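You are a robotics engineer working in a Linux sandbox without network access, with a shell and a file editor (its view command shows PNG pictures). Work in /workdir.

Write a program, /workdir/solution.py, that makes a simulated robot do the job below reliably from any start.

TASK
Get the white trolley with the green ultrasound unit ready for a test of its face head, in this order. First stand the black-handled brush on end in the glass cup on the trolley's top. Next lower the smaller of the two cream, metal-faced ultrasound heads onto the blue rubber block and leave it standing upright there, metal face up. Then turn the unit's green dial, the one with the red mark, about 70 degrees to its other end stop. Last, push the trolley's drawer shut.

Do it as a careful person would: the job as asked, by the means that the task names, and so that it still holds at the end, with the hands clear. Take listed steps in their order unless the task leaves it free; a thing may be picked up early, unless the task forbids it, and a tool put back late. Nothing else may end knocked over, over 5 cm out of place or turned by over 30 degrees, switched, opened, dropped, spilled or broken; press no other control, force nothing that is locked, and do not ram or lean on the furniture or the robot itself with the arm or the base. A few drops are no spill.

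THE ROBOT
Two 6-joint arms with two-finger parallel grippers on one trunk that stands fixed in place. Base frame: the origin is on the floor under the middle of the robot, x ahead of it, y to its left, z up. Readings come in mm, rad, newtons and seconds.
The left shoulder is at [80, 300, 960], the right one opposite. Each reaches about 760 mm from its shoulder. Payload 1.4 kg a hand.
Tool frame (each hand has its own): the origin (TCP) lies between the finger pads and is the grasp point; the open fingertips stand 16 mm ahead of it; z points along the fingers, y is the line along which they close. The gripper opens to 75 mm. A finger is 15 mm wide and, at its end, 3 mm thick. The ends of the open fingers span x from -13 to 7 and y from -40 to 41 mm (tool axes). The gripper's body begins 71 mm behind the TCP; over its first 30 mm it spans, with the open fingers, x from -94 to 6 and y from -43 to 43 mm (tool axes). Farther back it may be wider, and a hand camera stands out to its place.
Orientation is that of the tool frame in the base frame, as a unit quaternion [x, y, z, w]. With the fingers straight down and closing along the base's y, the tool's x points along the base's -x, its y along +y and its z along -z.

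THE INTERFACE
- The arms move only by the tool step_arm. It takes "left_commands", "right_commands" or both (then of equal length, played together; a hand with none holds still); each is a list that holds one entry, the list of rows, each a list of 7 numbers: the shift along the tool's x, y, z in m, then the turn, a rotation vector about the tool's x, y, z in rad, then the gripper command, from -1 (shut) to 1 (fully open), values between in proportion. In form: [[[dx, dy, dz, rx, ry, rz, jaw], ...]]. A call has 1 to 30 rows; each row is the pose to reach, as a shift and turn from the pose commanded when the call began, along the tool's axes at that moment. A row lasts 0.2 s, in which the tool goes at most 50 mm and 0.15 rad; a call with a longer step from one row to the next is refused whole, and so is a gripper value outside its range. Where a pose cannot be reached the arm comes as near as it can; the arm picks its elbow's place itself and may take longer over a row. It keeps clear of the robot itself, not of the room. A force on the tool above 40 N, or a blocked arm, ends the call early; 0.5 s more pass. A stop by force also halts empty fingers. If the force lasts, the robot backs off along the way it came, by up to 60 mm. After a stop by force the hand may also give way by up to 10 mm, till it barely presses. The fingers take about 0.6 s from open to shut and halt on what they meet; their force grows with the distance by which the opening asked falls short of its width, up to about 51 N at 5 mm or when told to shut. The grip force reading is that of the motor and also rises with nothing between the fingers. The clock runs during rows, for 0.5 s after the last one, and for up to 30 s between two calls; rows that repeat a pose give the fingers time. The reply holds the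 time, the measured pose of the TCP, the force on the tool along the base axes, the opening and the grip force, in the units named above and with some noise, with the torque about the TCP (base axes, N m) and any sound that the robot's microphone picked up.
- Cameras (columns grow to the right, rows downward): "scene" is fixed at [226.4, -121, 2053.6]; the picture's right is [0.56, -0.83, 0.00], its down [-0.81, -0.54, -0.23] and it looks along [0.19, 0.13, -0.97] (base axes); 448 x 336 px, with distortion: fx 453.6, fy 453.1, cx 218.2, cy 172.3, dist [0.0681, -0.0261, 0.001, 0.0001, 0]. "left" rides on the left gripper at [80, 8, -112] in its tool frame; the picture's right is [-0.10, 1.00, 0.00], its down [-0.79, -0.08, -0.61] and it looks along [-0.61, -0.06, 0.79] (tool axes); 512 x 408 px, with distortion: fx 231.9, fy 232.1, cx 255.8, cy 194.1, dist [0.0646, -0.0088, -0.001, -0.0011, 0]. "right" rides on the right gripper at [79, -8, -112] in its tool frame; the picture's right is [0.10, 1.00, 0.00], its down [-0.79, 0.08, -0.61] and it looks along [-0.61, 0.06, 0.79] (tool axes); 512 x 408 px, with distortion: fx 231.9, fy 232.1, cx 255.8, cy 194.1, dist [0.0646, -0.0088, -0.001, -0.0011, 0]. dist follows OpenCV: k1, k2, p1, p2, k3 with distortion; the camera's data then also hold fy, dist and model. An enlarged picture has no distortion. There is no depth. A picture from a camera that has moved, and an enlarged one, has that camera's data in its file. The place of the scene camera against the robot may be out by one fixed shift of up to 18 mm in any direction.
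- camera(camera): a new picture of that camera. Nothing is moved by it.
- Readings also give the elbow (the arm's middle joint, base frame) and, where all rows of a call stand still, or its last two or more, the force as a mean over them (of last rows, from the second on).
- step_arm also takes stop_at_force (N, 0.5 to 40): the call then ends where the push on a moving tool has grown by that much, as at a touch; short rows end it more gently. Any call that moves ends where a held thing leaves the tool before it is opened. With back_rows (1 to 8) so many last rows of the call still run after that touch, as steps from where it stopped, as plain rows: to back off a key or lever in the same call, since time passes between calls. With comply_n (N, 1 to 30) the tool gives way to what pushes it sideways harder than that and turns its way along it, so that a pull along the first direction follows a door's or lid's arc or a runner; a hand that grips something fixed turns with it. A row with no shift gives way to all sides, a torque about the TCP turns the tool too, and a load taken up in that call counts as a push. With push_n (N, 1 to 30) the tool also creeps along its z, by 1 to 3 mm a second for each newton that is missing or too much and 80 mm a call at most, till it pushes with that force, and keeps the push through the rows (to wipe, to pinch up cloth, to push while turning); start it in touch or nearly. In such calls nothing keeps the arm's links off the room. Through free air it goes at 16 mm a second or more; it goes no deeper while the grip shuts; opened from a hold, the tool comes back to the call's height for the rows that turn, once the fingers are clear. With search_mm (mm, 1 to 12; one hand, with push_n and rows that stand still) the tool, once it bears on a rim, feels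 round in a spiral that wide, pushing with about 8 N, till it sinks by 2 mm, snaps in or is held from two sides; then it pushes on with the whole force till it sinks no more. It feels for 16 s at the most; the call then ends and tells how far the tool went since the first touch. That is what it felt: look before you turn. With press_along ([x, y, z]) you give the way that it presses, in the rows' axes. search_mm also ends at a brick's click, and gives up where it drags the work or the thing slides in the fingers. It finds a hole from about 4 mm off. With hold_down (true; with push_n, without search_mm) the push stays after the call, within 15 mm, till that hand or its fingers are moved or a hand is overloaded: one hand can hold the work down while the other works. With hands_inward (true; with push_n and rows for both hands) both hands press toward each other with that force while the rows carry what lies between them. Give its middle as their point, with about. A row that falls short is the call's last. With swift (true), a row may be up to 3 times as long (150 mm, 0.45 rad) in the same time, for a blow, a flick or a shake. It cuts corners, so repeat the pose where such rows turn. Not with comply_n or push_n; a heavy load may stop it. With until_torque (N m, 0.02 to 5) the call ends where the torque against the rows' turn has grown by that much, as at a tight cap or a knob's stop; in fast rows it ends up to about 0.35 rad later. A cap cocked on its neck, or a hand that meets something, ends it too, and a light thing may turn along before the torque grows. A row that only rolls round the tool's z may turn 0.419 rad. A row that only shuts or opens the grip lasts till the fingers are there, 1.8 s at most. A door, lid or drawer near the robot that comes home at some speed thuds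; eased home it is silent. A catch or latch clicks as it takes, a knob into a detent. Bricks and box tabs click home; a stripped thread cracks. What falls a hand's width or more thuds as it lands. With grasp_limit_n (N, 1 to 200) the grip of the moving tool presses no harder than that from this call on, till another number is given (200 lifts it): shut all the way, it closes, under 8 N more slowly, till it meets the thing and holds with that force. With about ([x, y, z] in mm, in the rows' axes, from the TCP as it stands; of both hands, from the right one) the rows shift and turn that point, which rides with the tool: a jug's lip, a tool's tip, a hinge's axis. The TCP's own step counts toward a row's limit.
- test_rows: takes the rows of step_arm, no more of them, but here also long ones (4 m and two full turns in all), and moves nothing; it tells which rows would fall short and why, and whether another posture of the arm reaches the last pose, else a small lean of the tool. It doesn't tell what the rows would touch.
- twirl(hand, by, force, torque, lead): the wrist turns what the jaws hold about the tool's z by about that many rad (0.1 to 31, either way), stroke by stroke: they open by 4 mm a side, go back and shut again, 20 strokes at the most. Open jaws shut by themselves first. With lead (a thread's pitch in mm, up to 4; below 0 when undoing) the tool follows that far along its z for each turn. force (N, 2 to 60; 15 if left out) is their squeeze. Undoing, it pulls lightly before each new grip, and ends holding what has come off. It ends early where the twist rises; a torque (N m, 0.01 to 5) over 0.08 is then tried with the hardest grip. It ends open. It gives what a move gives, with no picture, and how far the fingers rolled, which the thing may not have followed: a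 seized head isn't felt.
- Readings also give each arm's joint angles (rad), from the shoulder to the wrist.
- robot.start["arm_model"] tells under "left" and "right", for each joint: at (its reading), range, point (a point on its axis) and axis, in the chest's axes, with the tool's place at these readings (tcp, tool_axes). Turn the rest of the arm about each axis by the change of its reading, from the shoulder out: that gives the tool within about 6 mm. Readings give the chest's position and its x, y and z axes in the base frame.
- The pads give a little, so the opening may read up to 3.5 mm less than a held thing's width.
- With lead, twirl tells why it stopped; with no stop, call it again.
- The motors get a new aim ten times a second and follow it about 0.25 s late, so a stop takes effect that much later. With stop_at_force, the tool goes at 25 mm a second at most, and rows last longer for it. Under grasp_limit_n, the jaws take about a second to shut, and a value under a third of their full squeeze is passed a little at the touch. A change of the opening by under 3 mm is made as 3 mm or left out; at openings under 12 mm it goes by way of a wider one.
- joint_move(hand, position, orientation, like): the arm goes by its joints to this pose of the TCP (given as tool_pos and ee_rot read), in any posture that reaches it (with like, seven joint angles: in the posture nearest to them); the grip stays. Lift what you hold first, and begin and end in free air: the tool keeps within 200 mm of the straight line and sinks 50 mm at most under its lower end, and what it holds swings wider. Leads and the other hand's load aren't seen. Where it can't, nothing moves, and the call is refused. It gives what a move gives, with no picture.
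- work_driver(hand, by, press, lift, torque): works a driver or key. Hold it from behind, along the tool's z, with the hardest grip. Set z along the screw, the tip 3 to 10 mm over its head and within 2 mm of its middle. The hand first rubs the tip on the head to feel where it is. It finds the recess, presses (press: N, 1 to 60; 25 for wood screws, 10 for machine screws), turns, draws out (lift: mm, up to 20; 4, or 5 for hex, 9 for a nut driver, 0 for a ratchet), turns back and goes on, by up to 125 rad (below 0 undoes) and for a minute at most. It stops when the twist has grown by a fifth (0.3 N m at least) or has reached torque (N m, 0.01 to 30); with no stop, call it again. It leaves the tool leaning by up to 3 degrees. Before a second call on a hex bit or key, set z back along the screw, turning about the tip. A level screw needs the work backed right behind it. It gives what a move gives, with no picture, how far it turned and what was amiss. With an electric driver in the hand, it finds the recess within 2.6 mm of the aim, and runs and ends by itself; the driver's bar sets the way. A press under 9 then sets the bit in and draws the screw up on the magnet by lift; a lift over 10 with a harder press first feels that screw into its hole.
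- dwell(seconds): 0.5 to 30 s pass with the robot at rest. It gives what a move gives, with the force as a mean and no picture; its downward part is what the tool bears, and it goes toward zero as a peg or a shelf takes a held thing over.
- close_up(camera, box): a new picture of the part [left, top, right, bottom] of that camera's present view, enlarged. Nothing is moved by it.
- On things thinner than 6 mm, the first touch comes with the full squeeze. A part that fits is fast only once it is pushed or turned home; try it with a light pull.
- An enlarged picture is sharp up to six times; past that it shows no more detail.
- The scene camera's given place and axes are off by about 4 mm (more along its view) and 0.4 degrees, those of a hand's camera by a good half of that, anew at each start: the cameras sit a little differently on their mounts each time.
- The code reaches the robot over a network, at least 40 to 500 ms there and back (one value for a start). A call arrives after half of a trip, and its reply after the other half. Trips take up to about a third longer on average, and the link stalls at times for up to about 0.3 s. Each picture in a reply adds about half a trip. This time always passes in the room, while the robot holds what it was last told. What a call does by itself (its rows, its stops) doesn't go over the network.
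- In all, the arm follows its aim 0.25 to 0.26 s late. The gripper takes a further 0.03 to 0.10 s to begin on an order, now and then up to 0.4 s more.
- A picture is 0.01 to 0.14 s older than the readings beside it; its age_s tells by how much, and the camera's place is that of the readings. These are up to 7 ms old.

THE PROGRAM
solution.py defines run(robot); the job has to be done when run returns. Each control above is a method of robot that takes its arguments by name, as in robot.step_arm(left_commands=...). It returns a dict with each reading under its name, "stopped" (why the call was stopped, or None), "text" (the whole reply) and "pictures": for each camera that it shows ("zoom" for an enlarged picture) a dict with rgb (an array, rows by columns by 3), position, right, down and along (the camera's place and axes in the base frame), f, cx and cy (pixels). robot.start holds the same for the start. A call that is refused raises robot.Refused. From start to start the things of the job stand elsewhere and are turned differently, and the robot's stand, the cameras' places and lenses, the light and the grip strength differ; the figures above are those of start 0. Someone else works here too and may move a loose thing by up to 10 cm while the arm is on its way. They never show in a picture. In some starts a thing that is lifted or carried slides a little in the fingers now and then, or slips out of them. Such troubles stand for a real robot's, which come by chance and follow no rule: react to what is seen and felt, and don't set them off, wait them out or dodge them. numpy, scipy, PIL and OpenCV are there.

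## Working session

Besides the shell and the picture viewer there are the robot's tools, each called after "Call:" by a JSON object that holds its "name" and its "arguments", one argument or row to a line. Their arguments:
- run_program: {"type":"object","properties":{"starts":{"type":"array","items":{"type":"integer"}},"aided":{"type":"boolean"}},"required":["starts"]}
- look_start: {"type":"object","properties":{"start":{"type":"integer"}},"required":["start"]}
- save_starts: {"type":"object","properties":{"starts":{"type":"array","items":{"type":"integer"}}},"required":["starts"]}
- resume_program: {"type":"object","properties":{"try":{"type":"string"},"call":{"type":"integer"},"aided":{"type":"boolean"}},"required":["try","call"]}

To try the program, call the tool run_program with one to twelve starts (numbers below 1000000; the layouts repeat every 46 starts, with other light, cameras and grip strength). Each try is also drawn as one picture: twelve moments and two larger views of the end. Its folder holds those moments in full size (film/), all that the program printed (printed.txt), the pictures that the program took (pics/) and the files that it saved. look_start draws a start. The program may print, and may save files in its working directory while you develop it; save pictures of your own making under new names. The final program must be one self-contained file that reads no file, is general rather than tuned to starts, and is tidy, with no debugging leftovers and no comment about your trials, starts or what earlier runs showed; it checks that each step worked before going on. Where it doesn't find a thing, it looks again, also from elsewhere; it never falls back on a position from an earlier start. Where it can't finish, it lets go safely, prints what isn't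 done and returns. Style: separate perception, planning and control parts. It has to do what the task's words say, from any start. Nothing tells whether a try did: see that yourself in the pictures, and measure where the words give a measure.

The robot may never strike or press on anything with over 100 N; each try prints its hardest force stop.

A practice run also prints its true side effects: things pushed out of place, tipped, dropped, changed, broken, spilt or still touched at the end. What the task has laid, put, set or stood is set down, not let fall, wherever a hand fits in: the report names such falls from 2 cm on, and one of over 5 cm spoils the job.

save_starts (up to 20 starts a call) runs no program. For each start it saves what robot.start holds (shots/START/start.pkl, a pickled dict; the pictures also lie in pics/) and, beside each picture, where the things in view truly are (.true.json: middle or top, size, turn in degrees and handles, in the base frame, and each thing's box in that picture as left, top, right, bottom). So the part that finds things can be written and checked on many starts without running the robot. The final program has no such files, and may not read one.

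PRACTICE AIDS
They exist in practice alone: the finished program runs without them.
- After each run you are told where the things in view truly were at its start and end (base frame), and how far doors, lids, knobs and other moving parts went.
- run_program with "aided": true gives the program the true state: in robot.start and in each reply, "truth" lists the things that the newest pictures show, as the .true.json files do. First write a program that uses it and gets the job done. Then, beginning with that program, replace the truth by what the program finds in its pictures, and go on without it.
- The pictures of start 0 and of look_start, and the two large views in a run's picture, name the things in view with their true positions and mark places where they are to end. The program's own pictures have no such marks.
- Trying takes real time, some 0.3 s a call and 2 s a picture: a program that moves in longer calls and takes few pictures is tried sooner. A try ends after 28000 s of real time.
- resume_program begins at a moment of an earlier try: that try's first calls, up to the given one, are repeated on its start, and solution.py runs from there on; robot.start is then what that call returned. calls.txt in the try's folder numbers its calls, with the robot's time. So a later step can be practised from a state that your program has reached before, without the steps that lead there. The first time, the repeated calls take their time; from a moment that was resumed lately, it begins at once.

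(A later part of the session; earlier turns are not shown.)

Call:
{"name": "run_program", "arguments": {
  "starts": [2036,2037,2038,2039,2040,2041,2042,2043,2044,2045,2046,2047]
}}

```text
start 2036: the program ran to its end; ended at 259 s after 122 calls; force stops 0; side effects: none; picture: runs/048_start2036/film.png
truly, at the start (base frame, mm): mask brush middle [523.0, -26.0, 770.0], turned -46.0 degrees; stick cup middle [477.0, 251.0, 810.0], turned -135.0 degrees; face ultrasound head middle [378.0, 81.0, 834.0], turned -135.0 degrees; test block middle [410.0, 170.0, 783.0], turned -135.0 degrees; ultrasound unit head dial middle [660.0, -146.0, 853.0], turned to 0.0 degrees (shut 0.0, open 70.0); white trolley drawer middle [505.0, -61.0, 671.0], slid to 100.0 (shut 0.0, open 270.0); lip wands box middle [548.0, 315.0, 796.0], turned -45.0 degrees; ultrasound unit power button middle [479.0, 48.0, 857.0], slid to -0.0 (shut 0.0, open 2.0); eye shield middle [426.0, 103.0, 654.0], turned -49.0 degrees; ultrasound unit start button middle [578.0, -51.0, 857.0], slid to -0.0 (shut 0.0, open 2.0); ultrasound unit cord middle [687.0, 326.0, 763.0]; body ultrasound head middle [598.0, 194.0, 1106.0], turned -135.0 degrees; gel pad sachet middle [556.0, -120.0, 651.0], turned -42.0 degrees; eye shield middle [379.0, 53.0, 654.0], turned -41.0 degrees; gel pad sachet middle [624.0, -188.0, 651.0], turned -42.0 degrees; gel pad sachet middle [489.0, -53.0, 651.0], turned -46.0 degrees
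truly, at the end (base frame, mm): mask brush middle [492.0, 263.0, 849.0], turned 35.0 degrees; stick cup middle [478.0, 251.0, 810.0], turned -135.0 degrees; face ultrasound head middle [411.0, 168.0, 870.0], turned -150.0 degrees; test block middle [410.0, 170.0, 783.0], turned -135.0 degrees; ultrasound unit head dial middle [660.0, -146.0, 853.0], turned to 70.0 degrees (shut 0.0, open 70.0); white trolley drawer middle [576.0, 10.0, 671.0], slid to 0.0 (shut 0.0, open 270.0); lip wands box middle [548.0, 315.0, 796.0], turned -45.0 degrees; body ultrasound head middle [598.0, 194.0, 1106.0], turned -135.0 degrees
truly, parts that move: ultrasound unit head dial turns from 0 (shut) to 70 (open) degrees: 0 at the start, 0 to 70 on the way, 70 at the end; white trolley drawer slides from 0 (shut) to 270 (open) mm: 100 at the start, 0 to 100 on the way, 0 at the end; ultrasound unit power button slides from 0 (shut) to 2 (open) mm: -0 at the start, -0 to -0 on the way, -0 at the end; ultrasound unit start button slides from 0 (shut) to 2 (open) mm: -0 at the start, -0 to -0 on the way, -0 at the end
The job is done.

start 2037: the program ran to its end; ended at 282 s after 138 calls; force stops 0; side effects: none; picture: runs/048_start2037/film.png
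truly, at the start (base frame, mm): mask brush middle [585.0, -184.0, 770.0], turned -40.0 degrees; stick cup middle [503.0, 172.0, 810.0], turned 131.0 degrees; face ultrasound head middle [421.0, -32.0, 834.0], turned 57.0 degrees; test block middle [410.0, 99.0, 783.0], turned -135.0 degrees; ultrasound unit head dial middle [660.0, -217.0, 853.0], turned to 0.0 degrees (shut 0.0, open 70.0); white trolley drawer middle [505.0, -131.0, 671.0], slid to 100.0 (shut 0.0, open 270.0); lip wands box middle [548.0, 244.0, 796.0], turned -45.0 degrees; ultrasound unit start button middle [578.0, -122.0, 857.0], slid to -0.0 (shut 0.0, open 2.0); ultrasound unit power button middle [479.0, -23.0, 857.0], slid to -0.0 (shut 0.0, open 2.0); gel pad sachet middle [556.0, -191.0, 651.0], turned -42.0 degrees; gel pad sachet middle [489.0, -124.0, 651.0], turned -46.0 degrees; ultrasound unit cord middle [687.0, 255.0, 763.0]; gel pad sachet middle [624.0, -259.0, 651.0], turned -42.0 degrees; eye shield middle [426.0, 32.0, 654.0], turned -49.0 degrees; body ultrasound head middle [598.0, 124.0, 1106.0], turned -135.0 degrees; eye shield middle [379.0, -18.0, 654.0], turned -41.0 degrees
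truly, at the end (base frame, mm): mask brush middle [516.0, 186.0, 849.0], turned 43.0 degrees; stick cup middle [503.0, 172.0, 810.0], turned 131.0 degrees; face ultrasound head middle [410.0, 99.0, 870.0], turned 26.0 degrees; test block middle [410.0, 99.0, 783.0], turned -135.0 degrees; ultrasound unit head dial middle [660.0, -217.0, 853.0], turned to 70.0 degrees (shut 0.0, open 70.0); white trolley drawer middle [576.0, -61.0, 671.0], slid to 0.0 (shut 0.0, open 270.0); lip wands box middle [548.0, 244.0, 796.0], turned -45.0 degrees; body ultrasound head middle [598.0, 124.0, 1106.0], turned -135.0 degrees
truly, parts that move: ultrasound unit head dial turns from 0 (shut) to 70 (open) degrees: 0 at the start, 0 to 70 on the way, 70 at the end; white trolley drawer slides from 0 (shut) to 270 (open) mm: 100 at the start, 0 to 100 on the way, 0 at the end; ultrasound unit start button slides from 0 (shut) to 2 (open) mm: -0 at the start, -0 to -0 on the way, -0 at the end; ultrasound unit power button slides from 0 (shut) to 2 (open) mm: -0 at the start, -0 to -0 on the way, -0 at the end
The job is done.

start 2038: the program ran to its end; ended at 326 s after 163 calls; force stops 0; side effects: none; picture: runs/048_start2038/film.png
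truly, at the start (base frame, mm): mask brush middle [596.0, -138.0, 770.0], turned 134.0 degrees; stick cup middle [489.0, 236.0, 810.0], turned -41.0 degrees; face ultrasound head middle [378.0, 81.0, 834.0], turned -135.0 degrees; test block middle [410.0, 170.0, 783.0], turned -135.0 degrees; ultrasound unit head dial middle [660.0, -146.0, 853.0], turned to 0.0 degrees (shut 0.0, open 70.0); white trolley drawer middle [505.0, -61.0, 671.0], slid to 100.0 (shut 0.0, open 270.0); lip wands box middle [548.0, 315.0, 796.0], turned -45.0 degrees; ultrasound unit power button middle [479.0, 48.0, 857.0], slid to -0.0 (shut 0.0, open 2.0); eye shield middle [426.0, 103.0, 654.0], turned -49.0 degrees; ultrasound unit start button middle [578.0, -51.0, 857.0], slid to -0.0 (shut 0.0, open 2.0); ultrasound unit cord middle [687.0, 326.0, 763.0]; body ultrasound head middle [598.0, 194.0, 1106.0], turned -135.0 degrees; gel pad sachet middle [556.0, -120.0, 651.0], turned -42.0 degrees; eye shield middle [379.0, 53.0, 654.0], turned -41.0 degrees; gel pad sachet middle [624.0, -188.0, 651.0], turned -42.0 degrees; gel pad sachet middle [489.0, -53.0, 651.0], turned -46.0 degrees
truly, at the end (base frame, mm): mask brush middle [506.0, 244.0, 851.0], turned 34.0 degrees; stick cup middle [490.0, 236.0, 810.0], turned -41.0 degrees; face ultrasound head middle [407.0, 169.0, 870.0], turned -150.0 degrees; test block middle [410.0, 170.0, 783.0], turned -135.0 degrees; ultrasound unit head dial middle [660.0, -146.0, 853.0], turned to 69.5 degrees (shut 0.0, open 70.0); white trolley drawer middle [576.0, 10.0, 671.0], slid to 0.0 (shut 0.0, open 270.0); lip wands box middle [548.0, 315.0, 796.0], turned -45.0 degrees; body ultrasound head middle [598.0, 194.0, 1106.0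], turned -135.0 degrees
truly, parts that move: ultrasound unit head dial turns from 0 (shut) to 70 (open) degrees: 0 at the start, 0 to 70 on the way, 69.5 at the end; white trolley drawer slides from 0 (shut) to 270 (open) mm: 100 at the start, 0 to 100 on the way, 0 at the end; ultrasound unit power button slides from 0 (shut) to 2 (open) mm: -0 at the start, -0 to -0 on the way, -0 at the end; ultrasound unit start button slides from 0 (shut) to 2 (open) mm: -0 at the start, -0 to -0 on the way, -0 at the end
Setback: the brush is not where it was
The job is done.

start 2039: the program ran to its end; ended at 309 s after 149 calls; force stops 0; side effects: none; picture: runs/048_start2039/film.png
truly, at the start (base frame, mm): mask brush middle [607.0, 326.0, 770.0], turned -2.0 degrees; stick cup middle [387.0, 527.0, 810.0], turned 88.0 degrees; face ultrasound head middle [384.0, 322.0, 834.0], turned 179.0 degrees; test block middle [370.0, 410.0, 783.0], turned -90.0 degrees; ultrasound unit head dial middle [770.0, 364.0, 853.0], turned to 0.0 degrees (shut 0.0, open 70.0); white trolley drawer middle [600.0, 314.0, 671.0], slid to 100.0 (shut 0.0, open 270.0); ultrasound unit power button middle [505.0, 373.0, 857.0], slid to -0.0 (shut 0.0, open 2.0); eye shield middle [431.0, 306.0, 654.0], turned 4.0 degrees; eye shield middle [429.0, 374.0, 654.0], turned -4.0 degrees; eye shield middle [430.0, 446.0, 654.0], turned 3.0 degrees; lip wands box middle [365.0, 610.0, 796.0], turned 0.0 degrees; ultrasound unit start button middle [645.0, 373.0, 857.0], slid to -0.0 (shut 0.0, open 2.0); gel pad sachet middle [584.0, 309.0, 651.0], turned -1.0 degrees; gel pad sachet middle [585.0, 444.0, 651.0], turned -1.0 degrees; body ultrasound head middle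 [485.0, 560.0, 1106.0], turned -90.0 degrees; ultrasound unit middle [645.0, 505.0, 979.0], turned 0.0 degrees
truly, at the end (base frame, mm): mask brush middle [406.0, 533.0, 853.0], turned -162.0 degrees; stick cup middle [387.0, 527.0, 810.0], turned 88.0 degrees; face ultrasound head middle [373.0, 408.0, 870.0], turned -180.0 degrees; test block middle [370.0, 410.0, 783.0], turned -90.0 degrees; ultrasound unit head dial middle [770.0, 364.0, 853.0], turned to 69.8 degrees (shut 0.0, open 70.0); white trolley drawer middle [600.0, 414.0, 671.0], slid to -0.0 (shut 0.0, open 270.0); body ultrasound head middle [485.0, 560.0, 1106.0], turned -90.0 degrees; ultrasound unit power button middle [505.0, 373.0, 857.0], slid to -0.0 (shut 0.0, open 2.0); lip wands box middle [365.0, 610.0, 796.0], turned 0.0 degrees; ultrasound unit middle [645.0, 505.0, 979.0], turned 0.0 degrees; eye shield middle [431.0, 416.0, 654.0], turned 3.0 degrees; ultrasound unit start button middle [645.0, 373.0, 857.0], slid to -0.0 (shut 0.0, open 2.0); eye shield middle [429.0, 483.0, 654.0], turned -4.0 degrees
truly, parts that move: ultrasound unit head dial turns from 0 (shut) to 70 (open) degrees: 0 at the start, 0 to 70 on the way, 69.8 at the end; white trolley drawer slides from 0 (shut) to 270 (open) mm: 100 at the start, -0 to 100 on the way, -0 at the end; ultrasound unit power button slides from 0 (shut) to 2 (open) mm: -0 at the start, -0 to -0 on the way, -0 at the end; ultrasound unit start button slides from 0 (shut) to 2 (open) mm: -0 at the start, -0 to -0 on the way, -0 at the end
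The job is done.

start 2040: the program ran to its end; ended at 607 s after 217 calls; force stops 0; side effects: face head tipped; face head was dropped, not set down; picture: runs/048_start2040/film.png
truly, at the start (base frame, mm): mask brush middle [647.0, 325.0, 770.0], turned 0.0 degrees; stick cup middle [351.0, 517.0, 810.0], turned 151.0 degrees; face ultrasound head middle [410.0, 325.0, 834.0], turned -90.0 degrees; test block middle [370.0, 410.0, 783.0], turned -90.0 degrees; ultrasound unit head dial middle [770.0, 364.0, 853.0], turned to 0.0 degrees (shut 0.0, open 70.0); white trolley drawer middle [600.0, 314.0, 671.0], slid to 100.0 (shut 0.0, open 270.0); ultrasound unit power button middle [505.0, 373.0, 857.0], slid to -0.0 (shut 0.0, open 2.0); eye shield middle [431.0, 306.0, 654.0], turned 4.0 degrees; eye shield middle [429.0, 374.0, 654.0], turned -4.0 degrees; lip wands box middle [365.0, 610.0, 796.0], turned 0.0 degrees; ultrasound unit start button middle [645.0, 373.0, 857.0], slid to -0.0 (shut 0.0, open 2.0); gel pad sachet middle [584.0, 309.0, 651.0], turned -1.0 degrees; gel pad sachet middle [585.0, 444.0, 651.0], turned -1.0 degrees; body ultrasound head middle [485.0, 560.0, 1106.0], turned -90.0 degrees; ultrasound unit middle [645.0, 505.0, 979.0], turned 0.0 degrees; skin prep bottle middle [355.0, 425.0, 481.0], turned -42.0 degrees
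truly, at the end (base frame, mm): mask brush middle [336.0, 526.0, 849.0], turned -23.0 degrees; stick cup middle [351.0, 517.0, 810.0], turned 151.0 degrees; face ultrasound head middle [404.0, 205.0, 668.0], turned -162.0 degrees; test block middle [370.0, 410.0, 783.0], turned -90.0 degrees; ultrasound unit head dial middle [770.0, 364.0, 853.0], turned to 0.0 degrees (shut 0.0, open 70.0); white trolley drawer middle [600.0, 213.0, 671.0], slid to 200.9 (shut 0.0, open 270.0); body ultrasound head middle [485.0, 560.0, 1106.0], turned -90.0 degrees; ultrasound unit power button middle [505.0, 373.0, 857.0], slid to -0.0 (shut 0.0, open 2.0); lip wands box middle [365.0, 610.0, 796.0], turned 0.0 degrees; ultrasound unit middle [645.0, 505.0, 979.0], turned 0.0 degrees; ultrasound unit start button middle [645.0, 373.0, 857.0], slid to -0.0 (shut 0.0, open 2.0); eye shield middle [430.0, 346.0, 654.0], turned 3.0 degrees; eye shield middle [434.0, 278.0, 654.0], turned -8.0 degrees
truly, parts that move: ultrasound unit head dial turns from 0 (shut) to 70 (open) degrees: 0 at the start, 0 to 0 on the way, 0 at the end; white trolley drawer slides from 0 (shut) to 270 (open) mm: 100 at the start, 100 to 200.9 on the way, 200.9 at the end; ultrasound unit power button slides from 0 (shut) to 2 (open) mm: -0 at the start, -0 to -0 on the way, -0 at the end; ultrasound unit start button slides from 0 (shut) to 2 (open) mm: -0 at the start, -0 to -0 on the way, -0 at the end
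Setback: the left arm was stopped: stopped in row 11 (left hand): the held thing left the tool; the commanded pose is now the measured one
Setback: the left arm was stopped: stopped in row 11 (left hand): the held thing left the tool; the commanded pose is now the measured one
Stopped: the head is out of reach. Not done: set the face head on the block; turn the dial; shut the drawer; see that it all still holds

start 2041: the program ran to its end; ended at 554 s after 273 calls; force stops 3, the hardest at 40 N; side effects: none; picture: runs/048_start2041/film.png
truly, at the start (base frame, mm): mask brush middle [543.0, -81.0, 770.0], turned 126.0 degrees; stick cup middle [491.0, 238.0, 810.0], turned -27.0 degrees; face ultrasound head middle [378.0, 81.0, 834.0], turned -135.0 degrees; test block middle [410.0, 170.0, 783.0], turned -135.0 degrees; ultrasound unit head dial middle [660.0, -146.0, 853.0], turned to 0.0 degrees (shut 0.0, open 70.0); white trolley drawer middle [505.0, -61.0, 671.0], slid to 100.0 (shut 0.0, open 270.0); lip wands box middle [548.0, 315.0, 796.0], turned -45.0 degrees; eye shield middle [426.0, 103.0, 654.0], turned -49.0 degrees; ultrasound unit start button middle [578.0, -51.0, 857.0], slid to -0.0 (shut 0.0, open 2.0); body ultrasound head middle [598.0, 194.0, 1106.0], turned -135.0 degrees; gel pad sachet middle [556.0, -120.0, 651.0], turned -42.0 degrees; eye shield middle [379.0, 53.0, 654.0], turned -41.0 degrees; gel pad sachet middle [624.0, -188.0, 651.0], turned -42.0 degrees; gel pad sachet middle [489.0, -53.0, 651.0], turned -46.0 degrees; ultrasound unit middle [672.0, 42.0, 979.0], turned -45.0 degrees; gel pad sachet middle [586.0, 41.0, 651.0], turned -46.0 degrees
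truly, at the end (base frame, mm): mask brush middle [508.0, 247.0, 851.0], turned 35.0 degrees; stick cup middle [492.0, 239.0, 810.0], turned -27.0 degrees; face ultrasound head middle [412.0, 170.0, 870.0], turned -150.0 degrees; test block middle [410.0, 170.0, 783.0], turned -135.0 degrees; ultrasound unit head dial middle [660.0, -146.0, 853.0], turned to 70.0 degrees (shut 0.0, open 70.0); white trolley drawer middle [576.0, 10.0, 671.0], slid to -0.0 (shut 0.0, open 270.0); lip wands box middle [548.0, 315.0, 796.0], turned -45.0 degrees
truly, parts that move: ultrasound unit head dial turns from 0 (shut) to 70 (open) degrees: 0 at the start, 0 to 70 on the way, 70 at the end; white trolley drawer slides from 0 (shut) to 270 (open) mm: 100 at the start, 0 to 100 on the way, -0 at the end; ultrasound unit start button slides from 0 (shut) to 2 (open) mm: -0 at the start, -0 to -0 on the way, -0 at the end; ultrasound unit power button slides from 0 (shut) to 2 (open) mm: -0 at the start, -0 to -0 on the way, -0 at the end
Setback: the drawer is not shut
Setback: the right arm was stopped: stopped in row 22 (right hand): the force on the tool passed its limit at 40 N (the readings are from after the stop); the commanded pose is now the measured one
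Setback: the drawer is not shut
Setback: the drawer is not shut
Setback: the drawer is not shut
Setback: the drawer is not shut
Setback: the right arm was stopped: stopped in row 23 (right hand): the force on the tool passed its limit at 40 N (the readings are from after the stop); the commanded pose is now the measured one
Setback: the right arm was stopped: stopped in row 12 (right hand): the force on the tool passed its limit at 40 N (the readings are from after the stop); the commanded pose is now the measured one
Setback: the drawer is not shut
Setback: the drawer is not shut
Stopped: no attempt worked. Not done: shut the drawer; see that it all still holds

start 2042: the program ran to its end; ended at 327 s after 152 calls; force stops 0; side effects: none; picture: runs/048_start2042/film.png
truly, at the start (base frame, mm): mask brush middle [580.0, -98.0, 770.0], turned 127.0 degrees; stick cup middle [548.0, 180.0, 810.0], turned -135.0 degrees; face ultrasound head middle [449.0, 11.0, 834.0], turned -135.0 degrees; test block middle [481.0, 99.0, 783.0], turned -135.0 degrees; ultrasound unit head dial middle [731.0, -217.0, 853.0], turned to 0.0 degrees (shut 0.0, open 70.0); white trolley drawer middle [576.0, -131.0, 671.0], slid to 100.0 (shut 0.0, open 270.0); lip wands box middle [619.0, 244.0, 796.0], turned -45.0 degrees; ultrasound unit start button middle [649.0, -122.0, 857.0], slid to -0.0 (shut 0.0, open 2.0); ultrasound unit power button middle [550.0, -23.0, 857.0], slid to -0.0 (shut 0.0, open 2.0); gel pad sachet middle [560.0, -124.0, 651.0], turned -46.0 degrees; gel pad sachet middle [627.0, -191.0, 651.0], turned -42.0 degrees; eye shield middle [497.0, 32.0, 654.0], turned -49.0 degrees; eye shield middle [450.0, -18.0, 654.0],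 turned -41.0 degrees; ultrasound unit cord middle [758.0, 255.0, 763.0]; gel pad sachet middle [695.0, -259.0, 651.0], turned -42.0 degrees; body ultrasound head middle [668.0, 124.0, 1106.0], turned -135.0 degrees
truly, at the end (base frame, mm): mask brush middle [562.0, 194.0, 851.0], turned 37.0 degrees; stick cup middle [548.0, 180.0, 810.0], turned -135.0 degrees; face ultrasound head middle [483.0, 101.0, 870.0], turned -150.0 degrees; test block middle [481.0, 99.0, 783.0], turned -135.0 degrees; ultrasound unit head dial middle [731.0, -217.0, 853.0], turned to 70.0 degrees (shut 0.0, open 70.0); white trolley drawer middle [646.0, -61.0, 671.0], slid to 0.0 (shut 0.0, open 270.0); lip wands box middle [619.0, 244.0, 796.0], turned -45.0 degrees
truly, parts that move: ultrasound unit head dial turns from 0 (shut) to 70 (open) degrees: 0 at the start, 0 to 70 on the way, 70 at the end; white trolley drawer slides from 0 (shut) to 270 (open) mm: 100 at the start, 0 to 100 on the way, 0 at the end; ultrasound unit start button slides from 0 (shut) to 2 (open) mm: -0 at the start, -0 to -0 on the way, -0 at the end; ultrasound unit power button slides from 0 (shut) to 2 (open) mm: -0 at the start, -0 to -0 on the way, -0 at the end
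The job is done.

start 2043: the program ran to its end; ended at 334 s after 149 calls; force stops 0; side effects: none; picture: runs/048_start2043/film.png
truly, at the start (base frame, mm): mask brush middle [697.0, 275.0, 770.0], turned 0.0 degrees; stick cup middle [410.0, 465.0, 810.0], turned -90.0 degrees; face ultrasound head middle [542.0, 278.0, 834.0], turned 23.0 degrees; test block middle [420.0, 360.0, 783.0], turned -90.0 degrees; ultrasound unit head dial middle [820.0, 314.0, 853.0], turned to 0.0 degrees (shut 0.0, open 70.0); white trolley drawer middle [650.0, 264.0, 671.0], slid to 100.0 (shut 0.0, open 270.0); ultrasound unit power button middle [555.0, 323.0, 857.0], slid to -0.0 (shut 0.0, open 2.0); eye shield middle [479.0, 324.0, 654.0], turned -4.0 degrees; lip wands box middle [415.0, 560.0, 796.0], turned 0.0 degrees; eye shield middle [481.0, 256.0, 654.0], turned 4.0 degrees; ultrasound unit start button middle [695.0, 323.0, 857.0], slid to -0.0 (shut 0.0, open 2.0); body ultrasound head middle [535.0, 510.0, 1106.0], turned -90.0 degrees; gel pad sachet middle [634.0, 259.0, 651.0], turned -1.0 degrees; gel pad sachet middle [635.0, 394.0, 651.0], turned -1.0 degrees; ultrasound unit middle [695.0, 455.0, 979.0], turned 0.0 degrees; skin prep bottle middle [405.0, 375.0, 481.0], turned -42.0 degrees
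truly, at the end (base frame, mm): mask brush middle [398.0, 478.0, 848.0], turned -53.0 degrees; stick cup middle [410.0, 465.0, 810.0], turned -90.0 degrees; face ultrasound head middle [425.0, 355.0, 870.0], turned 23.0 degrees; test block middle [420.0, 360.0, 783.0], turned -90.0 degrees; ultrasound unit head dial middle [820.0, 314.0, 853.0], turned to 68.9 degrees (shut 0.0, open 70.0); white trolley drawer middle [650.0, 364.0, 671.0], slid to -0.0 (shut 0.0, open 270.0); body ultrasound head middle [535.0, 510.0, 1106.0], turned -90.0 degrees; lip wands box middle [415.0, 560.0, 796.0], turned 0.0 degrees; ultrasound unit power button middle [555.0, 323.0, 857.0], slid to -0.0 (shut 0.0, open 2.0)
truly, parts that move: ultrasound unit head dial turns from 0 (shut) to 70 (open) degrees: 0 at the start, 0 to 70 on the way, 68.9 at the end; white trolley drawer slides from 0 (shut) to 270 (open) mm: 100 at the start, -0 to 100 on the way, -0 at the end; ultrasound unit power button slides from 0 (shut) to 2 (open) mm: -0 at the start, -0 to -0 on the way, -0 at the end; ultrasound unit start button slides from 0 (shut) to 2 (open) mm: -0 at the start, -0 to -0 on the way, -0 at the end
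The job is done.

start 2044: the program ran to its end; ended at 285 s after 136 calls; force stops 0; side effects: none; picture: runs/048_start2044/film.png
truly, at the start (base frame, mm): mask brush middle [586.0, -198.0, 770.0], turned 147.0 degrees; stick cup middle [477.0, 180.0, 810.0], turned -135.0 degrees; face ultrasound head middle [426.0, -23.0, 834.0], turned 128.0 degrees; test block middle [410.0, 99.0, 783.0], turned -135.0 degrees; ultrasound unit head dial middle [660.0, -217.0, 853.0], turned to 0.0 degrees (shut 0.0, open 70.0); white trolley drawer middle [505.0, -131.0, 671.0], slid to 100.0 (shut 0.0, open 270.0); lip wands box middle [548.0, 244.0, 796.0], turned -45.0 degrees; ultrasound unit start button middle [578.0, -122.0, 857.0], slid to -0.0 (shut 0.0, open 2.0); ultrasound unit power button middle [479.0, -23.0, 857.0], slid to -0.0 (shut 0.0, open 2.0); gel pad sachet middle [556.0, -191.0, 651.0], turned -42.0 degrees; gel pad sachet middle [489.0, -124.0, 651.0], turned -46.0 degrees; ultrasound unit cord middle [687.0, 255.0, 763.0]; gel pad sachet middle [624.0, -259.0, 651.0], turned -42.0 degrees; eye shield middle [426.0, 32.0, 654.0], turned -49.0 degrees; body ultrasound head middle [598.0, 124.0, 1106.0], turned -135.0 degrees; eye shield middle [379.0, -18.0, 654.0], turned -41.0 degrees
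truly, at the end (base frame, mm): mask brush middle [472.0, 198.0, 851.0], turned 105.0 degrees; stick cup middle [477.0, 180.0, 810.0], turned -135.0 degrees; face ultrasound head middle [406.0, 99.0, 870.0], turned 98.0 degrees; test block middle [410.0, 99.0, 783.0], turned -135.0 degrees; ultrasound unit head dial middle [660.0, -217.0, 853.0], turned to 69.5 degrees (shut 0.0, open 70.0); white trolley drawer middle [576.0, -61.0, 671.0], slid to 0.0 (shut 0.0, open 270.0); lip wands box middle [548.0, 244.0, 796.0], turned -45.0 degrees
truly, parts that move: ultrasound unit head dial turns from 0 (shut) to 70 (open) degrees: 0 at the start, 0 to 70 on the way, 69.5 at the end; white trolley drawer slides from 0 (shut) to 270 (open) mm: 100 at the start, 0 to 100 on the way, 0 at the end; ultrasound unit start button slides from 0 (shut) to 2 (open) mm: -0 at the start, -0 to -0 on the way, -0 at the end; ultrasound unit power button slides from 0 (shut) to 2 (open) mm: -0 at the start, -0 to -0 on the way, -0 at the end
The job is done.

start 2045: the program ran to its end; ended at 1200 s after 497 calls; force stops 11, the hardest at 40 N; side effects: none; picture: runs/048_start2045/film.png
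truly, at the start (base frame, mm): mask brush middle [599.0, -144.0, 770.0], turned 132.0 degrees; stick cup middle [499.0, 252.0, 810.0], turned -132.0 degrees; face ultrasound head middle [382.0, 69.0, 834.0], turned 134.0 degrees; test block middle [423.0, 180.0, 783.0], turned 42.0 degrees; ultrasound unit head dial middle [660.0, -146.0, 853.0], turned to 0.0 degrees (shut 0.0, open 70.0); white trolley drawer middle [505.0, -61.0, 671.0], slid to 100.0 (shut 0.0, open 270.0); lip wands box middle [548.0, 315.0, 796.0], turned -45.0 degrees; ultrasound unit power button middle [479.0, 48.0, 857.0], slid to -0.0 (shut 0.0, open 2.0); eye shield middle [426.0, 103.0, 654.0], turned -49.0 degrees; ultrasound unit start button middle [578.0, -51.0, 857.0], slid to -0.0 (shut 0.0, open 2.0); ultrasound unit cord middle [687.0, 326.0, 763.0]; body ultrasound head middle [598.0, 194.0, 1106.0], turned -135.0 degrees; gel pad sachet middle [556.0, -120.0, 651.0], turned -42.0 degrees; eye shield middle [379.0, 53.0, 654.0], turned -41.0 degrees; gel pad sachet middle [624.0, -188.0, 651.0], turned -42.0 degrees; gel pad sachet middle [489.0, -53.0, 651.0], turned -46.0 degrees
truly, at the end (base frame, mm): mask brush middle [490.0, 270.0, 851.0], turned 136.0 degrees; stick cup middle [499.0, 252.0, 810.0], turned -132.0 degrees; face ultrasound head middle [435.0, 167.0, 870.0], turned 119.0 degrees; test block middle [423.0, 180.0, 783.0], turned 42.0 degrees; ultrasound unit head dial middle [634.0, -147.0, 853.0], turned to 0.7 degrees (shut 0.0, open 70.0); white trolley drawer middle [466.0, -99.0, 671.0], slid to 154.5 (shut 0.0, open 270.0); lip wands box middle [548.0, 315.0, 796.0], turned -45.0 degrees; body ultrasound head middle [595.0, 197.0, 1106.0],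 turned -128.0 degrees; ultrasound unit power button middle [467.0, 60.0, 857.0], slid to -0.0 (shut 0.0, open 2.0)
truly, parts that move: ultrasound unit head dial turns from 0 (shut) to 70 (open) degrees: 0 at the start, 0 to 0.7 on the way, 0.7 at the end; white trolley drawer slides from 0 (shut) to 270 (open) mm: 100 at the start, 100 to 154.5 on the way, 154.5 at the end; ultrasound unit power button slides from 0 (shut) to 2 (open) mm: -0 at the start, -0 to -0 on the way, -0 at the end; ultrasound unit start button slides from 0 (shut) to 2 (open) mm: -0 at the start, -0 to 0.6 on the way, -0 at the end
now the measured one
Setback: the right arm was stopped: stopped in row 7 (right hand): the arm was blocked (forearm on something outside); the commanded pose is now the measured one
Setback: something is in the way of the right hand
Setback: something is in the way of the right hand
Setback: the right arm was stopped: stopped in row 9 (right hand): the held thing left the tool; the commanded pose is now the measured one
Setback: the right arm was stopped: stopped in row 10 (right hand): the force on the tool passed its limit at 40 N (the readings are from after the stop); the commanded pose is now the measured one
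Setback: the right arm was stopped: stopped in row 9 (right hand): the force on the tool passed its limit at 40 N (the readings are from after the stop); the commanded pose is now the measured one
Setback: the right arm was stopped: stopped in row 9 (right hand): the force on the tool passed its limit at 40 N (the readings are from after the stop); the commanded pose is now the measured one
Setback: the right arm was stopped: stopped in row 10 (right hand): the force on the tool passed its limit at 40 N (the readings are from after the stop); the commanded pose is now the measured one
Setback: the right arm was stopped: stopped in row 10 (right hand): the force on the tool passed its limit at 40 N (the readings are from after the stop); the commanded pose is now the measured one
Setback: the right arm was stopped: stopped in row 10 (right hand): the force on the tool passed its limit at 40 N (the readings are from after the stop); the commanded pose is now the measured one
Setback: the right arm was stopped: stopped in row 10 (right hand): the force on the tool passed its limit at 40 N (the readings are from after the stop); the commanded pose is now the measured one
Setback: the right arm was stopped: stopped in row 10 (right hand): the force on the tool passed its limit at 40 N (the readings are from after the stop); the commanded pose is now the measured one
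Setback: the right arm was stopped: stopped in row 9 (right hand): the force on the tool passed its limit at 40 N (the readings are from after the stop); the commanded pose is now the measured one
Setback: the right arm was stopped: stopped in row 10 (right hand): the force on the tool passed its limit at 40 N (the readings are from after the stop); the commanded pose is now the measured one
Stopped: no attempt worked. Not done: turn the dial; shut the drawer; see that it all still holds

start 2046: the program ran to its end; ended at 301 s after 143 calls; force stops 0; side effects: none; picture: runs/048_start2046/film.png
truly, at the start (base frame, mm): mask brush middle [546.0, -87.0, 770.0], turned -45.0 degrees; stick cup middle [491.0, 255.0, 810.0], turned -140.0 degrees; face ultrasound head middle [378.0, 81.0, 834.0], turned -135.0 degrees; test block middle [410.0, 170.0, 783.0], turned -135.0 degrees; ultrasound unit head dial middle [660.0, -146.0, 853.0], turned to 0.0 degrees (shut 0.0, open 70.0); white trolley drawer middle [505.0, -61.0, 671.0], slid to 100.0 (shut 0.0, open 270.0); lip wands box middle [548.0, 315.0, 796.0], turned -45.0 degrees; ultrasound unit power button middle [479.0, 48.0, 857.0], slid to -0.0 (shut 0.0, open 2.0); eye shield middle [426.0, 103.0, 654.0], turned -49.0 degrees; ultrasound unit start button middle [578.0, -51.0, 857.0], slid to -0.0 (shut 0.0, open 2.0); ultrasound unit cord middle [687.0, 326.0, 763.0]; body ultrasound head middle [598.0, 194.0, 1106.0], turned -135.0 degrees; gel pad sachet middle [556.0, -120.0, 651.0], turned -42.0 degrees; eye shield middle [379.0, 53.0, 654.0], turned -41.0 degrees; gel pad sachet middle [624.0, -188.0, 651.0], turned -42.0 degrees; gel pad sachet middle [489.0, -53.0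, 651.0], turned -46.0 degrees
truly, at the end (base frame, mm): mask brush middle [504.0, 270.0, 849.0], turned 49.0 degrees; stick cup middle [492.0, 255.0, 810.0], turned -140.0 degrees; face ultrasound head middle [413.0, 169.0, 870.0], turned -136.0 degrees; test block middle [410.0, 170.0, 783.0], turned -135.0 degrees; ultrasound unit head dial middle [660.0, -146.0, 853.0], turned to 69.6 degrees (shut 0.0, open 70.0); white trolley drawer middle [576.0, 10.0, 671.0], slid to 0.0 (shut 0.0, open 270.0); lip wands box middle [548.0, 315.0, 796.0], turned -45.0 degrees; body ultrasound head middle [598.0, 194.0, 1106.0], turned -135.0 degrees
truly, parts that move: ultrasound unit head dial turns from 0 (shut) to 70 (open) degrees: 0 at the start, 0 to 70 on the way, 69.6 at the end; white trolley drawer slides from 0 (shut) to 270 (open) mm: 100 at the start, 0 to 100 on the way, 0 at the end; ultrasound unit power button slides from 0 (shut) to 2 (open) mm: -0 at the start, -0 to -0 on the way, -0 at the end; ultrasound unit start button slides from 0 (shut) to 2 (open) mm: -0 at the start, -0 to -0 on the way, -0 at the end
Setback: the right arm was stopped: stopped in row 9 (right hand): the held thing left the tool; the commanded pose is now the measured one
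The job is done.

start 2047: the program ran to its end; ended at 258 s after 123 calls; force stops 0; side effects: none; picture: runs/048_start2047/film.png
truly, at the start (base frame, mm): mask brush middle [481.0, -29.0, 770.0], turned -49.0 degrees; stick cup middle [487.0, 233.0, 810.0], turned -47.0 degrees; face ultrasound head middle [378.0, 81.0, 834.0], turned -135.0 degrees; test block middle [410.0, 170.0, 783.0], turned -135.0 degrees; ultrasound unit head dial middle [660.0, -146.0, 853.0], turned to 0.0 degrees (shut 0.0, open 70.0); white trolley drawer middle [505.0, -61.0, 671.0], slid to 100.0 (shut 0.0, open 270.0); lip wands box middle [548.0, 315.0, 796.0], turned -45.0 degrees; ultrasound unit power button middle [479.0, 48.0, 857.0], slid to -0.0 (shut 0.0, open 2.0); ultrasound unit start button middle [578.0, -51.0, 857.0], slid to -0.0 (shut 0.0, open 2.0); eye shield middle [426.0, 103.0, 654.0], turned -49.0 degrees; ultrasound unit cord middle [687.0, 326.0, 763.0]; body ultrasound head middle [598.0, 194.0, 1106.0], turned -135.0 degrees; gel pad sachet middle [556.0, -120.0, 651.0], turned -42.0 degrees; eye shield middle [379.0, 53.0, 654.0], turned -41.0 degrees; gel pad sachet middle [624.0, -188.0, 651.0], turned -42.0 degrees; gel pad sachet middle [489.0, -53.0, 651.0], turned -46.0 degrees
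truly, at the end (base frame, mm): mask brush middle [487.0, 236.0, 857.0], turned -90.0 degrees; stick cup middle [487.0, 233.0, 810.0], turned -47.0 degrees; face ultrasound head middle [411.0, 169.0, 870.0], turned -150.0 degrees; test block middle [410.0, 170.0, 783.0], turned -135.0 degrees; ultrasound unit head dial middle [660.0, -146.0, 853.0], turned to 70.0 degrees (shut 0.0, open 70.0); white trolley drawer middle [576.0, 10.0, 671.0], slid to 0.0 (shut 0.0, open 270.0); lip wands box middle [548.0, 315.0, 796.0], turned -45.0 degrees; body ultrasound head middle [598.0, 194.0, 1106.0], turned -135.0 degrees
truly, parts that move: ultrasound unit head dial turns from 0 (shut) to 70 (open) degrees: 0 at the start, 0 to 70 on the way, 70 at the end; white trolley drawer slides from 0 (shut) to 270 (open) mm: 100 at the start, 0 to 100 on the way, 0 at the end; ultrasound unit power button slides from 0 (shut) to 2 (open) mm: -0 at the start, -0 to -0 on the way, -0 at the end; ultrasound unit start button slides from 0 (shut) to 2 (open) mm: -0 at the start, -0 to -0 on the way, -0 at the end
The job is done.
```

```bash
cd /workdir && cat lg.sh; ls runs/048_start2045 runs/048_start2045/pics | head -40; cat runs/048_start2045/printed.txt | cut -c1-200 | head -30; head -5 runs/048_start2045/calls.txt | cut -c1-300
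```

```text
#!/bin/bash
# usage: lg.sh run_dir from to
awk -v a=${2:-0} -v b=${3:-9999} '{n=substr($1,2)+0} n>=a && n<=b' runs/$1/log.txt | grep -v "   pic " | sed -e 's/  */ /g' -e 's/\[ /[/g' -e 's/ \]/]/g' | cut -c1-${4:-170}
runs/048_start2045:
calls.txt
film
film.png
pics
printed.txt
solution.py

runs/048_start2045/pics:
000_left.json
000_left.png
000_right.json
000_right.png
000_scene.json
000_scene.png
003_zoom.json
003_zoom.png
005_zoom.json
005_zoom.png
012_zoom.json
012_zoom.png
015_zoom.json
015_zoom.png
018_zoom.json
018_zoom.png
022_zoom.json
022_zoom.png
025_zoom.json
025_zoom.png
028_zoom.json
028_zoom.png
029_zoom.json
029_zoom.png
031_zoom.json
031_zoom.png
032_zoom.json
032_zoom.png
035_zoom.json
035_zoom.png
036_zoom.json
Setback: the brush is not where it was
Setback: the right arm was stopped: stopped in row 15 (right hand): the force on the tool passed its limit at 40 N (the readings are from after the stop); the commanded pose is now the measured one
Setback: the right arm was stopped: stopped in row 7 (right hand): the arm was blocked (forearm on something outside); the commanded pose is now the measured one
Setback: something is in the way of the right hand
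Setback: something is in the way of the right hand
Setback: the right arm was stopped: stopped in row 9 (right hand): the held thing left the tool; the commanded pose is now the measured one
Setback: the right arm was stopped: stopped in row 10 (right hand): the force on the tool passed its limit at 40 N (the readings are from after the stop); the commanded pose is now the measured one
Setback: the right arm was stopped: stopped in row 9 (right hand): the force on the tool passed its limit at 40 N (the readings are from after the stop); the commanded pose is now the measured one
Setback: the right arm was stopped: stopped in row 9 (right hand): the force on the tool passed its limit at 40 N (the readings are from after the stop); the commanded pose is now the measured one
Setback: the right arm was stopped: stopped in row 10 (right hand): the force on the tool passed its limit at 40 N (the readings are from after the stop); the commanded pose is now the measured one
Setback: the right arm was stopped: stopped in row 10 (right hand): the force on the tool passed its limit at 40 N (the readings are from after the stop); the commanded pose is now the measured one
Setback: the right arm was stopped: stopped in row 10 (right hand): the force on the tool passed its limit at 40 N (the readings are from after the stop); the commanded pose is now the measured one
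Setback: the right arm was stopped: stopped in row 10 (right hand): the force on the tool passed its limit at 40 N (the readings are from after the stop); the commanded pose is now the measured one
Setback: the right arm was stopped: stopped in row 10 (right hand): the force on the tool passed its limit at 40 N (the readings are from after the stop); the commanded pose is now the measured one
Setback: the right arm was stopped: stopped in row 9 (right hand): the force on the tool passed its limit at 40 N (the readings are from after the stop); the commanded pose is now the measured one
Setback: the right arm was stopped: stopped in row 10 (right hand): the force on the tool passed its limit at 40 N (the readings are from after the stop); the commanded pose is now the measured one
Stopped: no attempt worked. Not done: turn the dial; shut the drawer; see that it all still holds
1 2.4 s step_arm
2 4.9 s step_arm
3 5.5 s close_up
4 9.7 s close_up
5 11.5 s joint_move
```

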